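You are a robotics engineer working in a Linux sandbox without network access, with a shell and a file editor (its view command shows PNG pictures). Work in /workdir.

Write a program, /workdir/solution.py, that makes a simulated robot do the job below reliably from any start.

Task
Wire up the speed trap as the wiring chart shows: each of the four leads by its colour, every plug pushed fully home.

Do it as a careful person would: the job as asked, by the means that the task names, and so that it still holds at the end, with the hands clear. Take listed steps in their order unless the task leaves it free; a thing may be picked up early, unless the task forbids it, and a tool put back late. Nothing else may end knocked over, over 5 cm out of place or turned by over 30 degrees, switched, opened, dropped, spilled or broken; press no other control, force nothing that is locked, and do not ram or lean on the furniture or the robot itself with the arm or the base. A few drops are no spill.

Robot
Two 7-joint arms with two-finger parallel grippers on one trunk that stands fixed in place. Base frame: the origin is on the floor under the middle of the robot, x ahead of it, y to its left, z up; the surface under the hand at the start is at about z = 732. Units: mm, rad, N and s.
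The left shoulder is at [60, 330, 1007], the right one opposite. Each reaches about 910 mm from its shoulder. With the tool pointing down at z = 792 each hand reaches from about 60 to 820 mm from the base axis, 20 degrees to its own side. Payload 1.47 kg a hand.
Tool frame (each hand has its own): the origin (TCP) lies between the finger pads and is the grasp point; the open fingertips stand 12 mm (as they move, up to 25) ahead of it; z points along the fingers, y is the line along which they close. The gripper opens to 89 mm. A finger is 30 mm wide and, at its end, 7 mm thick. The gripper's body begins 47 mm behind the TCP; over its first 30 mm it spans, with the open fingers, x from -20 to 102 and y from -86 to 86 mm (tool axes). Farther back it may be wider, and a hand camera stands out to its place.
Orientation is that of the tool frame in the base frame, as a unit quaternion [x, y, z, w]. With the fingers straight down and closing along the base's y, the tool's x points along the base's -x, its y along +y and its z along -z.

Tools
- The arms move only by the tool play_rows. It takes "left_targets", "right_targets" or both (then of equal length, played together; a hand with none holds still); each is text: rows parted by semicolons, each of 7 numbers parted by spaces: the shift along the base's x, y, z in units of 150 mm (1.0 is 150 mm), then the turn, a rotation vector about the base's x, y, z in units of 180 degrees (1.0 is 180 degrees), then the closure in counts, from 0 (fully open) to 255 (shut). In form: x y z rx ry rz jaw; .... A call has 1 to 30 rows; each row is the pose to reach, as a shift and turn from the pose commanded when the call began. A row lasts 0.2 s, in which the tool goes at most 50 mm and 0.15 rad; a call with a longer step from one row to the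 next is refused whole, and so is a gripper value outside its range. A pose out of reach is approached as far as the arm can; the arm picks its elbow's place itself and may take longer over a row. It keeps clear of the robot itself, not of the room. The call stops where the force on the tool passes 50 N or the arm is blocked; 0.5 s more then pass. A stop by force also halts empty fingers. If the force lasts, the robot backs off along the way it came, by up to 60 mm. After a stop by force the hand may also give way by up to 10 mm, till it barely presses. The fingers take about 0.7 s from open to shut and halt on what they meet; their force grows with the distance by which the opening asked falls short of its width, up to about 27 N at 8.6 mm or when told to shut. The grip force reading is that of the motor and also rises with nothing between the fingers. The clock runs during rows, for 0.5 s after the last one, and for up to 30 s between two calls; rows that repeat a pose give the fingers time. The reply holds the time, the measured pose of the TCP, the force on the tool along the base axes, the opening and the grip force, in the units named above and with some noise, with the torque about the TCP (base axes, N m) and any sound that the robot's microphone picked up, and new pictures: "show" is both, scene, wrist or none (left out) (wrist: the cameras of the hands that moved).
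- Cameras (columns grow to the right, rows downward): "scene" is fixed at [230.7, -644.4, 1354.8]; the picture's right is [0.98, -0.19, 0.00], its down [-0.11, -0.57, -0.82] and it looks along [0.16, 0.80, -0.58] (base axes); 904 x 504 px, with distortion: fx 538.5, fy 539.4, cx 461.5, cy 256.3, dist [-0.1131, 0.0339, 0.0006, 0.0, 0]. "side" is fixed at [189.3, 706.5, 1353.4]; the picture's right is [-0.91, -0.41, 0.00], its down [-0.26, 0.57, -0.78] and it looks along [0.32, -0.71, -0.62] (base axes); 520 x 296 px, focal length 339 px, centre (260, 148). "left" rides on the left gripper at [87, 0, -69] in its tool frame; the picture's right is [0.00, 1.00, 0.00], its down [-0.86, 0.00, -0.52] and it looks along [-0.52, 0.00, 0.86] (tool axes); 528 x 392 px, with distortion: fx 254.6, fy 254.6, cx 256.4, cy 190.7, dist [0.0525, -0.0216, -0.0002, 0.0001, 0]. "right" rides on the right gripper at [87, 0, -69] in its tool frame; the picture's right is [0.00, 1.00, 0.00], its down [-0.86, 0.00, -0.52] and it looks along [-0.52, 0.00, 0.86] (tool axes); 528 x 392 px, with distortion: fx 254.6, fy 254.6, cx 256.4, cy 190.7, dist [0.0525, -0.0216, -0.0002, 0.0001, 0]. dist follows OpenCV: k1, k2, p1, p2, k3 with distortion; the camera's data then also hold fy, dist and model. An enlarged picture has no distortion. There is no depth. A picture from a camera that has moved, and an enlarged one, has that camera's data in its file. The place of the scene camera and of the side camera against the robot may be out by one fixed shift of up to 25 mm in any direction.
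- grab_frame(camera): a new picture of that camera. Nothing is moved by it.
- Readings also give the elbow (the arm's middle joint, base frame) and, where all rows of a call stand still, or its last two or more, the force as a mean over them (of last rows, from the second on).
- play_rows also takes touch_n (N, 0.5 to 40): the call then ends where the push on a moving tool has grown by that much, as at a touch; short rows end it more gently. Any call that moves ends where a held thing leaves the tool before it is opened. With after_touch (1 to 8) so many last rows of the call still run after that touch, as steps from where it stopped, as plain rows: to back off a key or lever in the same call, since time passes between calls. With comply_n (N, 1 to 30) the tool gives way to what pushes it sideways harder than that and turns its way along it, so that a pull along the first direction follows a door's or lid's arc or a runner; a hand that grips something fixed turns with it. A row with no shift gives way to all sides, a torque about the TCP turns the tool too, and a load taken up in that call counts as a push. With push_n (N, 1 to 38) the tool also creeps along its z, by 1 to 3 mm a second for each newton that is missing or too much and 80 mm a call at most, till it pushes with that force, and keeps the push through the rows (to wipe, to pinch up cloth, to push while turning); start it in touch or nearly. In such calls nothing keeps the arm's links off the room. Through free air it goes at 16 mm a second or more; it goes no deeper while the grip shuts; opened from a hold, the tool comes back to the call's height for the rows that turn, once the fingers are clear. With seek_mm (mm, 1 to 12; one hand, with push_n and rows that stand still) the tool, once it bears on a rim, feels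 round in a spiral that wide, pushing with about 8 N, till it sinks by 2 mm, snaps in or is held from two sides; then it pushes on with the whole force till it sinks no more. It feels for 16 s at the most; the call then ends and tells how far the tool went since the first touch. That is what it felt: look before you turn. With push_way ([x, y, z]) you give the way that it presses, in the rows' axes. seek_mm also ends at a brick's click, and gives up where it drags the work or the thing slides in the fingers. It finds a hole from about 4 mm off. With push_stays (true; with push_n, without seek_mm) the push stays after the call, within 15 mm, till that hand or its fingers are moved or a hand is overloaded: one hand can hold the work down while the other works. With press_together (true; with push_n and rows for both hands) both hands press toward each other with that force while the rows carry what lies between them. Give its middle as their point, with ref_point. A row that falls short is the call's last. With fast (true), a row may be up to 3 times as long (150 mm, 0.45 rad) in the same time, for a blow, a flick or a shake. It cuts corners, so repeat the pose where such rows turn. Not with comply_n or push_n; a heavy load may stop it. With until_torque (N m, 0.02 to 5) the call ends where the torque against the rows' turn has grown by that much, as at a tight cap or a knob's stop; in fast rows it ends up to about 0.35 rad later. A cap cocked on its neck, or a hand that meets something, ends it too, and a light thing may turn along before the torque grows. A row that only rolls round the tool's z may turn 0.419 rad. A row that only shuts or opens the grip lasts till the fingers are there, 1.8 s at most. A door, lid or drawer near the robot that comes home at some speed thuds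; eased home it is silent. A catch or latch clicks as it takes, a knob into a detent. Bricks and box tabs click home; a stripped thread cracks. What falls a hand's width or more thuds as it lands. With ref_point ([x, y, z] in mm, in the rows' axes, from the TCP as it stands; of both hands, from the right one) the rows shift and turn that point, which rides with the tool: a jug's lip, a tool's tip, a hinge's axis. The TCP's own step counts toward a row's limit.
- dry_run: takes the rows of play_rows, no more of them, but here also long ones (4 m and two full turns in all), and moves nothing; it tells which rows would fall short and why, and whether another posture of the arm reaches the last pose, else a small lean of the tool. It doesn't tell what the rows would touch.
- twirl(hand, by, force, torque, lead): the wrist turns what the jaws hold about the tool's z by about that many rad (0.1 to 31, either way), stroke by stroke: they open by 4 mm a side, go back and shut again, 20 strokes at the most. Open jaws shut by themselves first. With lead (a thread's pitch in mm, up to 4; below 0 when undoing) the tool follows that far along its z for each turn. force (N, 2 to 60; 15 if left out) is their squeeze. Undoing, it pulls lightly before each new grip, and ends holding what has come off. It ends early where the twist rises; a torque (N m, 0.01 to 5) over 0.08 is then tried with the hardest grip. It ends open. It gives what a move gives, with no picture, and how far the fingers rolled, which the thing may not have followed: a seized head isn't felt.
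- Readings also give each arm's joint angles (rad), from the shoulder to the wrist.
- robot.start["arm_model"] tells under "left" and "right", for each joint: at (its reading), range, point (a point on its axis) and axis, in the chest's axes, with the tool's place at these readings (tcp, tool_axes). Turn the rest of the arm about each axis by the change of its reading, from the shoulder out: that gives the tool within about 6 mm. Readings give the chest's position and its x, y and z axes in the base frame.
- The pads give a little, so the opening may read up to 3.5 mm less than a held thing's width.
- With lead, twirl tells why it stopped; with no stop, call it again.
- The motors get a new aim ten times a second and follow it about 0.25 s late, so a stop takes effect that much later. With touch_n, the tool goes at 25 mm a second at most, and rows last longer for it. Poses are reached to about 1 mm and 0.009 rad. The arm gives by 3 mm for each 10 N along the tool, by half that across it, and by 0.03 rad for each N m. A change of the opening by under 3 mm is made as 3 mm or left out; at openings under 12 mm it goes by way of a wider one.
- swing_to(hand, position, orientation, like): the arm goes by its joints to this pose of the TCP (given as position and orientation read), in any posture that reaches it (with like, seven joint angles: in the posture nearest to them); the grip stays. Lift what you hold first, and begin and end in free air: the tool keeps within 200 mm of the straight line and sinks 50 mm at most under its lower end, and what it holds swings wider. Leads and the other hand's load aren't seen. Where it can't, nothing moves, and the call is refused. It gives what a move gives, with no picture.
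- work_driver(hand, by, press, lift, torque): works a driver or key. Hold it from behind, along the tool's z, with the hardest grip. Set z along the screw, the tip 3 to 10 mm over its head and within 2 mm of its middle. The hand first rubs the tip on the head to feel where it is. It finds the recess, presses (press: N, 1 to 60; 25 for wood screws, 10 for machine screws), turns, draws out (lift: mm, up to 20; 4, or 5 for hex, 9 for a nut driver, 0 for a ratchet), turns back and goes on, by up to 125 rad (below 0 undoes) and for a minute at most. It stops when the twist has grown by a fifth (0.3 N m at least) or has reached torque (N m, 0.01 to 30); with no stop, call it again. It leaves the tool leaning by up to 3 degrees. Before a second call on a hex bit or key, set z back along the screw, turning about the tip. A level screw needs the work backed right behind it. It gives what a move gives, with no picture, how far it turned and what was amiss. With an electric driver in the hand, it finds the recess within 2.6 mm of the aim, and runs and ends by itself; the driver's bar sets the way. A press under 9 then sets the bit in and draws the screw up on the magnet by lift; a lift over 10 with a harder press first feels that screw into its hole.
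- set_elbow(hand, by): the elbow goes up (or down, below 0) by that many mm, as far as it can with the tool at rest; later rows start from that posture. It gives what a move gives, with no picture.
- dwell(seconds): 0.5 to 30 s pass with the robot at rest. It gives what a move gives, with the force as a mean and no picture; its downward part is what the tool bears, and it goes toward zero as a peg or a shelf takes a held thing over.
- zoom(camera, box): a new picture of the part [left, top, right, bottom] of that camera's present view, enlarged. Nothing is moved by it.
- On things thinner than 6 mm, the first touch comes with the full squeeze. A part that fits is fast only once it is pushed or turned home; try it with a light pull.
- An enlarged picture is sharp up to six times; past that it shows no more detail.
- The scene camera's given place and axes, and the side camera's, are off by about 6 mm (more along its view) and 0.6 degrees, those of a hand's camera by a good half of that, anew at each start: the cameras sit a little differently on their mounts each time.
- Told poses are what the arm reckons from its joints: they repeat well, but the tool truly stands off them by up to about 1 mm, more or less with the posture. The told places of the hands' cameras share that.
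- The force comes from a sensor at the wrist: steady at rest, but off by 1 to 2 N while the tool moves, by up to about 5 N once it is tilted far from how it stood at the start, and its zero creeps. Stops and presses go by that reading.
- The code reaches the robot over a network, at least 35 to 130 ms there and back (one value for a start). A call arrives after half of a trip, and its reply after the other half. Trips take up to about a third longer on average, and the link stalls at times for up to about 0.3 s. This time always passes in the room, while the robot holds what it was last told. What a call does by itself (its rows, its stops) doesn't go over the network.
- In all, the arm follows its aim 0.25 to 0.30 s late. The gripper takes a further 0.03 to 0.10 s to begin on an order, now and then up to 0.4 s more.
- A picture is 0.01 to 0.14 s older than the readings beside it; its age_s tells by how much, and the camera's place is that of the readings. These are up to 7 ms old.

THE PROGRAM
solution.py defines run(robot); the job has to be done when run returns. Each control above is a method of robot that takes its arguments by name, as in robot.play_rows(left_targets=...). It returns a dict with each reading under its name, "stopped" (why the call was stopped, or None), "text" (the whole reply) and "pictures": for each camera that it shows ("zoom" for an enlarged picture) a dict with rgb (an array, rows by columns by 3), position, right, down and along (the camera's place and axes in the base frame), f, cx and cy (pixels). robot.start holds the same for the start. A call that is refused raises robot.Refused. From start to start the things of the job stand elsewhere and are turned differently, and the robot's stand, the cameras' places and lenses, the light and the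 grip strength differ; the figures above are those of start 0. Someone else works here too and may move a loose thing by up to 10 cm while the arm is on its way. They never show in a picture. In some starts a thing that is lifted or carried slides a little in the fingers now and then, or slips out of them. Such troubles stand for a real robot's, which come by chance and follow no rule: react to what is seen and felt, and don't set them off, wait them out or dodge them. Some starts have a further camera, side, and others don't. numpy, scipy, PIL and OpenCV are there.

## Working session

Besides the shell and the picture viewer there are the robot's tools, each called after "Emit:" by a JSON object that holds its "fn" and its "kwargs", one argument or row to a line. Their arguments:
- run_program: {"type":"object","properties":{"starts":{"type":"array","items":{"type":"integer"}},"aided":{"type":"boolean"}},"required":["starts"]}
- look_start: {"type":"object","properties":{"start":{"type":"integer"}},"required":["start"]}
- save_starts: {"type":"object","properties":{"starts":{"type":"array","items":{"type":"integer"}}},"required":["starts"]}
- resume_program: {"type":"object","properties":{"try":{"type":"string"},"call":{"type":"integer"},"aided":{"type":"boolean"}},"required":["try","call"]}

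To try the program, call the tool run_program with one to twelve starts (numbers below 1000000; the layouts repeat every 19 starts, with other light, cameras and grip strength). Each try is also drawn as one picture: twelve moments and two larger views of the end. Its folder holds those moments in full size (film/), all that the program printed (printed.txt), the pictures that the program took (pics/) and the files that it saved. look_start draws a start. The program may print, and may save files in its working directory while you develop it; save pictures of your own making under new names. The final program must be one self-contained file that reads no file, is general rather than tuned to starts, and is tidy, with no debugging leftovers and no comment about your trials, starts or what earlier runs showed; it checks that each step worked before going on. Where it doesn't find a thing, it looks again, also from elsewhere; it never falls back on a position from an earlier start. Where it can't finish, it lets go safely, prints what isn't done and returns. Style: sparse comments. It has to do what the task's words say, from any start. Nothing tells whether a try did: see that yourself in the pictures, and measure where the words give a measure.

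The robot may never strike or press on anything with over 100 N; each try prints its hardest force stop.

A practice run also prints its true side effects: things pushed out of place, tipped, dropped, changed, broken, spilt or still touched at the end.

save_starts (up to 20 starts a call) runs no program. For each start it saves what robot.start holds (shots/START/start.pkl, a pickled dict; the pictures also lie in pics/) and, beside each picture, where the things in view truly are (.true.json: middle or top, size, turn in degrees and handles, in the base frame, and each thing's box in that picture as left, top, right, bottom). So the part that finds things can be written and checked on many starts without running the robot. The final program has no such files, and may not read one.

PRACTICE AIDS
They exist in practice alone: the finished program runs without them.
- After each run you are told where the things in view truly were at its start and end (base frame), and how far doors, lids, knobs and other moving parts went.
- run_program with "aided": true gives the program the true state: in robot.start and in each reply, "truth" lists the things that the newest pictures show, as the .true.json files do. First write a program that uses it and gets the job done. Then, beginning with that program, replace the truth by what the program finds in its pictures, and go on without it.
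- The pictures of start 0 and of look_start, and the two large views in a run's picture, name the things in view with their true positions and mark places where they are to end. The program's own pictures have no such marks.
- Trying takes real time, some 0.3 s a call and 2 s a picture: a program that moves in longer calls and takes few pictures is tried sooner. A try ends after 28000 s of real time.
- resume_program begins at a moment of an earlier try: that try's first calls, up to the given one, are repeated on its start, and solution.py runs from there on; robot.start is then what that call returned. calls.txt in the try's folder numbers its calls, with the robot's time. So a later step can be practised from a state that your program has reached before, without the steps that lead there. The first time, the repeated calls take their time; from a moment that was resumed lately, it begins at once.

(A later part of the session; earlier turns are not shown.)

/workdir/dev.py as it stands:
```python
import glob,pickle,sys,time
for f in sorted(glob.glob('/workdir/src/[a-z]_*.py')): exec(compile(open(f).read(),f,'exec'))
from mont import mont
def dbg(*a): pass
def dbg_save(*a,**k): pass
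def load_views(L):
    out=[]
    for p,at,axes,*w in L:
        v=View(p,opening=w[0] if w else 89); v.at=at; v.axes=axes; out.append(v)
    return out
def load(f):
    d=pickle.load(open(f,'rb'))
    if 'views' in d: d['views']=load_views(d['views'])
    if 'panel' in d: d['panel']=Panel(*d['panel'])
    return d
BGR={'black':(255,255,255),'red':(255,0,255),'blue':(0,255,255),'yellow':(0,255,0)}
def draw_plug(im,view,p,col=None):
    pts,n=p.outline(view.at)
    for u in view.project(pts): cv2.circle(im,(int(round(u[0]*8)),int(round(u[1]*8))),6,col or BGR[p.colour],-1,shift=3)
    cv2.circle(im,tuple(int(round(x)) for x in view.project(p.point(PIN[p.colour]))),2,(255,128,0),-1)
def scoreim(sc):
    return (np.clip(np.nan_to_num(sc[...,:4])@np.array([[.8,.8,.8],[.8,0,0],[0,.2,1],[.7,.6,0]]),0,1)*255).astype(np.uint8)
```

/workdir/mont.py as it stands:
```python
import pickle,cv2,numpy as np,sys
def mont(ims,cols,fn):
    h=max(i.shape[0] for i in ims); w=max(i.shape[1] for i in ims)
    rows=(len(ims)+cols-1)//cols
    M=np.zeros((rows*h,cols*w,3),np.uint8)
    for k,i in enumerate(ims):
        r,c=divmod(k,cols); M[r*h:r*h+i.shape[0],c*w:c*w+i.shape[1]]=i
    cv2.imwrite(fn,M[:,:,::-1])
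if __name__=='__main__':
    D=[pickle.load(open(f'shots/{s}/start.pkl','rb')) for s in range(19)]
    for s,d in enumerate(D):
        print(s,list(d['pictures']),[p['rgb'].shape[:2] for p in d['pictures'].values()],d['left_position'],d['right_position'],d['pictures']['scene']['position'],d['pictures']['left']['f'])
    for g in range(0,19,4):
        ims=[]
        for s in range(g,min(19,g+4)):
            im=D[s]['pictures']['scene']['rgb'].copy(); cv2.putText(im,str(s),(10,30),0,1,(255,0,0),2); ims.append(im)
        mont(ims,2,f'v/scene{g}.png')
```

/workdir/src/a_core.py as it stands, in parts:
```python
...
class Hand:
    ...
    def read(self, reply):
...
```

Emit:
{"fn": "run_program", "kwargs": {
  "starts": [8]
}}

```text
start 8: the program ran to its end; ended at 145 s after 92 calls; force stops 0; side effects: none; picture: runs/009_start8/film.png
truly, at the start (base frame, mm): yellow lead middle [284.0, 12.0, 735.0]; yellow plug middle [298.0, 240.0, 738.0], turned 3.0 degrees; yellow plug middle [271.0, -216.0, 738.0], turned 16.0 degrees; blue lead middle [390.0, 54.0, 735.0]; blue plug middle [351.0, 287.0, 738.0], turned 15.0 degrees; blue plug middle [429.0, -179.0, 738.0], turned 180.0 degrees; red lead middle [335.0, 51.0, 735.0]; red plug middle [323.0, 204.0, 738.0], turned -167.0 degrees; red plug middle [316.0, -103.0, 738.0], turned -7.0 degrees; black lead middle [488.0, 99.0, 735.0]; black plug middle [480.0, 255.0, 738.0], turned 156.0 degrees; black plug middle [495.0, -56.0, 738.0], turned 29.0 degrees
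truly, at the end (base frame, mm): yellow lead middle [284.0, 12.0, 735.0]; yellow plug middle [298.0, 240.0, 738.0], turned 3.0 degrees; yellow plug middle [271.0, -216.0, 738.0], turned 16.0 degrees; blue lead middle [392.0, -4.0, 735.0]; blue plug middle [360.0, 231.0, 738.0], turned 58.0 degrees; blue plug middle [438.0, -236.0, 738.0], turned 58.0 degrees; red lead middle [349.0, 4.0, 735.0]; red plug middle [336.0, 157.0, 738.0], turned 177.0 degrees; red plug middle [312.0, -139.0, 738.0], turned -32.0 degrees; black lead middle [432.0, 104.0, 735.0]; black plug middle [389.0, 254.0, 738.0], turned 169.0 degrees; black plug middle [457.0, -50.0, 738.0], turned 154.0 degrees; new coil middle [410.0, -400.0, 755.0], turned -82.0 degrees; scrap tray middle [550.0, -400.0, 746.0], turned -90.0 degrees; wiring chart middle [833.0, 31.0, 923.0], turned -89.0 degrees
```

```bash
cd /workdir && sed -n '/saved d001/,$p' runs/009_start8/log.txt | grep -v "w 88.8" | cut -c1-260
```

```text
saved d001_survey
   black (3.7, 276, [([-39, 133, 5], 92, 0.97), ([-23, -179, 5], -89, 0.7)])
   red (4.0, 270, [([-196, 83, 6], 104, 1.0), ([-204, -225, 5], -99, 0.98)])
   blue (4.0, 432, [([-167, 163, 6], 102, 1.0), ([-91, -299, 6], -81, 1.0)])
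   yellow (4.0, 414, [([-248, -336, 6], -93, 1.0), ([-222, 116, 5], 87, 1.0)])
TEST1 [-37.25545105  93.9705017    4.99968684]
    l [439.1 215.8 932.8] off [ 0.8 -0.4  0.6] 0.002 w 0.0 22.7 F [0.6 0.5 0.2] j7 -2.698  t 56.1 
    l [479.1 215.8 771.8] off [-0.1  0.7 -0.1] 0.002 w 0.0 22.4 F [ 0.  -0.3  0.1] j7 -3.058  t 58.4 
    l [479.1 215.8 754.8] off [ 0.4 -0.5  5.2] 0.002 w 0.0 22.6 F [-0.2 -0.2  1. ] j7 -3.058 stopped in row 9 (left hand): the force on the tool changed by as much as was asked; the commanded pose now li t 60.7 
    l [419.4 215.2 760. ] off [ 1.7  0.3 -0.4] 0.006 w 0.0 23.0 F [ 1.9 -1.   3.7] j7 -2.95  t 64.3 
saved d002_drag
    l [421.1 215.5 779.5] off [-3.1  0.8 -2.5] 0.006 w 0.0 22.5 F [-0.2  0.  -0.3] j7 -2.894  t 65.4 
    l [388.  216.3 962.8] off [0.6 0.  0.2] 0.005 w 0.0 22.6 F [-0.3  0.   0.2] j7 -2.658  t 67.1 
TEST2
    l [ 340  360 1000] off [ 0.1 -0.7  0.1] 0.01 w 0.0 22.4 F [ 0.2 -0.1 -0.3] j7 -2.897  t 68.5 
    r [448.  -57.8 932.8] off [0.  0.2 0.2] 0.005 w 0.0 22.4 F [0.5 0.  0. ] j7 -2.173  t 70.7 
    r [488.  -57.8 779.8] off [ 0.  -0.6 -0.3] 0.004 w 0.0 22.1 F [-0.2 -0.2 -0.1] j7 -2.021  t 73.0 
    r [488.  -57.8 754.8] off [ 0.  -0.5 14.6] 0.005 w 0.0 22.1 F [-0.1  0.  -0.1] j7 -2.005 stopped in row 8 (right hand): the force on the tool changed by as much as was asked; the commanded pose now l t 75.1 
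    r [428.  -58.3 769.4] off [-0.2  0.3 -1.9] 0.002 w 0.0 22.4 F [ 0.  -0.2 -0.5] j7 -1.895  t 78.8 
saved d003_drag
    r [427.8 -58.  787.5] off [-0.3  0.   0.1] 0.0 w 0.0 21.9 F [ 0.  -0.2 -0.3] j7 -1.925  t 79.9 
    r [397.5 -58.  962.8] off [-0.1 -0.3  0.3] 0.006 w 0.0 22.5 F [ 0.   0.2 -0.3] j7 -2.061  t 81.3 
    r [ 340 -360 1000] off [-0.1 -0.3  0.1] 0.006 w 0.0 22.0 F [ 0.   0.  -0.5] j7 -2.412  t 83.5 
saved d004_survey
   black (4.0, 276, [([-62, -171, 6], -85, 1.1), ([-130, 132, 5], 109, 0.97)])
   red (4.0, 270, [([-196, 83, 5], 104, 1.0), ([-203, -225, 5], -99, 0.98)])
   blue (4.0, 432, [([-167, 163, 5], 102, 1.0), ([-91, -299, 7], -80, 1.0)])
   yellow (4.0, 414, [([-248, -336, 7], -94, 1.0), ([-222, 116, 5], 87, 1.0)])
TEST3
    r [ 372.8 -110.5  932.8] off [-0.2 -0.2 -0.2] 0.004 w 0.0 22.6 F [-0.2 -0.4 -0.2] j7 -1.997  t 105.2 
    r [ 412.8 -110.5  771.8] off [ 0.   0.1 -0.3] 0.007 w 0.0 22.5 F [ 0.1 -0.1 -0.4] j7 -1.916  t 107.4 
    r [ 412.8 -110.5  754.8] off [0.1 0.3 6. ] 0.007 w 0.0 22.7 F [-0.1  0.1  0.7] j7 -1.908 stopped in row 9 (right hand): the force on the tool changed by as much as was asked; the commanded pose now l t 109.7 
    r [ 412.9 -170.2  760.8] off [ 0.2  1.8 -0.5] 0.003 w 0.0 22.7 F [0.1 2.6 4.6] j7 -2.021  t 113.3 
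saved d005_drag
    r [ 413.1 -168.3  780.3] off [-0.8 -2.  -1.6] 0.003 w 0.0 22.7 F [ 0.2  0.1 -0.2] j7 -2.058  t 114.5 
    r [ 382.3 -170.3  962.8] off [ 0.4 -0.4 -0.2] 0.002 w 0.0 22.1 F [ 0.3  0.  -0.4] j7 -2.142  t 116.1 
    r [ 340 -360 1000] off [ 0.5  0.1 -0.5] 0.005 w 0.0 23.2 F [-0.4  0.  -0.3] j7 -2.44  t 117.7 
TEST4
    l [342.3 137.5 932.8] off [-0.3  0.1 -0.4] 0.002 w 16.0 0.1 F [ 0.3 -0.1 -0.2] j7 -0.976  t 121.5 
    l [342.3 137.5 769.8] off [-0.4  1.1 -0.1] 0.002 w 16.0 0.0 F [ 0.3 -0.3 -0.3] j7 -0.929  t 123.2 
    l [342.3 137.5 754.8] off [ 0.5 -0.3  2.4] 0.002 w 16.0 0.0 F [ 0.2 -0.2  0.3] j7 -0.913 stopped in row 8 (left hand): the force on the tool changed by as much as was asked; the commanded pose now li t 125.5 
    l [342.8 137.3 758.2] off [0. 0. 0.] 0.002 w 16.0 0.1 F [ 0.1  0.  -0.1] j7 -0.915  t 126.5 
    l [342.8 137.3 758.2] off [0. 0. 0.] 0.0 w 2.8 27.6 F [ 0.15 -0.14 -0.25] j7 -0.915  t 128.6 
    l [342.8 137.3 773.2] off [-0.3  0.  -0.2] 0.0 w 2.8 27.3 F [ 0.2 -0.2 -0.2] j7 -0.93  t 129.8 
    l [342.5  87.3 773. ] off [-0.2 -0.6  0.5] 0.0 w 2.8 28.1 F [ 0.5 -0.2 -0.3] j7 -0.791  t 131.4 
saved d006_grasp
    l [342.3  86.6 760.6] off [ 0.2  0.1 -0.7] 0.003 w 2.8 27.9 F [ 0.1 -0.3 -0.2] j7 -0.771  t 132.8 
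    l [342.5  86.7 759.9] off [0.  0.  0.1] 0.0 w 16.8 0.0 F [ 0.14 -0.3  -0.27] j7 -0.771  t 134.4 
    l [342.5  86.7 960. ] off [-0.7  0.3  0.1] 0.003 w 16.8 0.0 F [ 0.4  0.1 -0.5] j7 -0.878  t 136.0 
    l [ 340  360 1000] off [ 0.3 -0.  -0.4] 0.006 w 16.8 0.0 F [ 0.4 -0.3 -0.5] j7 -2.852  t 139.1 
saved d007_survey
   black (3.9, 276, [([-62, -172, 6], -85, 1.08), ([-130, 132, 5], 109, 0.91)])
   red (4.0, 270, [([-183, 35, 5], 92, 1.0), ([-207, -261, 5], -125, 0.99)])
   blue (4.0, 432, [([-159, 107, 5], 97, 1.0), ([-82, -356, 6], -72, 1.0)])
   yellow (4.0, 414, [([-248, -336, 6], -93, 1.0), ([-222, 116, 4], 87, 1.0)])
```

```bash
cd /workdir && cat > t4.py <<'E'
exec(open('dev.py').read())
ims=[load(f'runs/009_start8/{n}.pkl')['views'][0].rgb for n in ('d002_drag','d003_drag','d005_drag')]
ims+=[load(f'runs/009_start8/{n}.pkl')['views'][2].rgb for n in ('d001_survey','d004_survey','d007_survey')]
mont(ims,3,'v/a.png')
E
python3 t4.py
```

```text
(no output)
```

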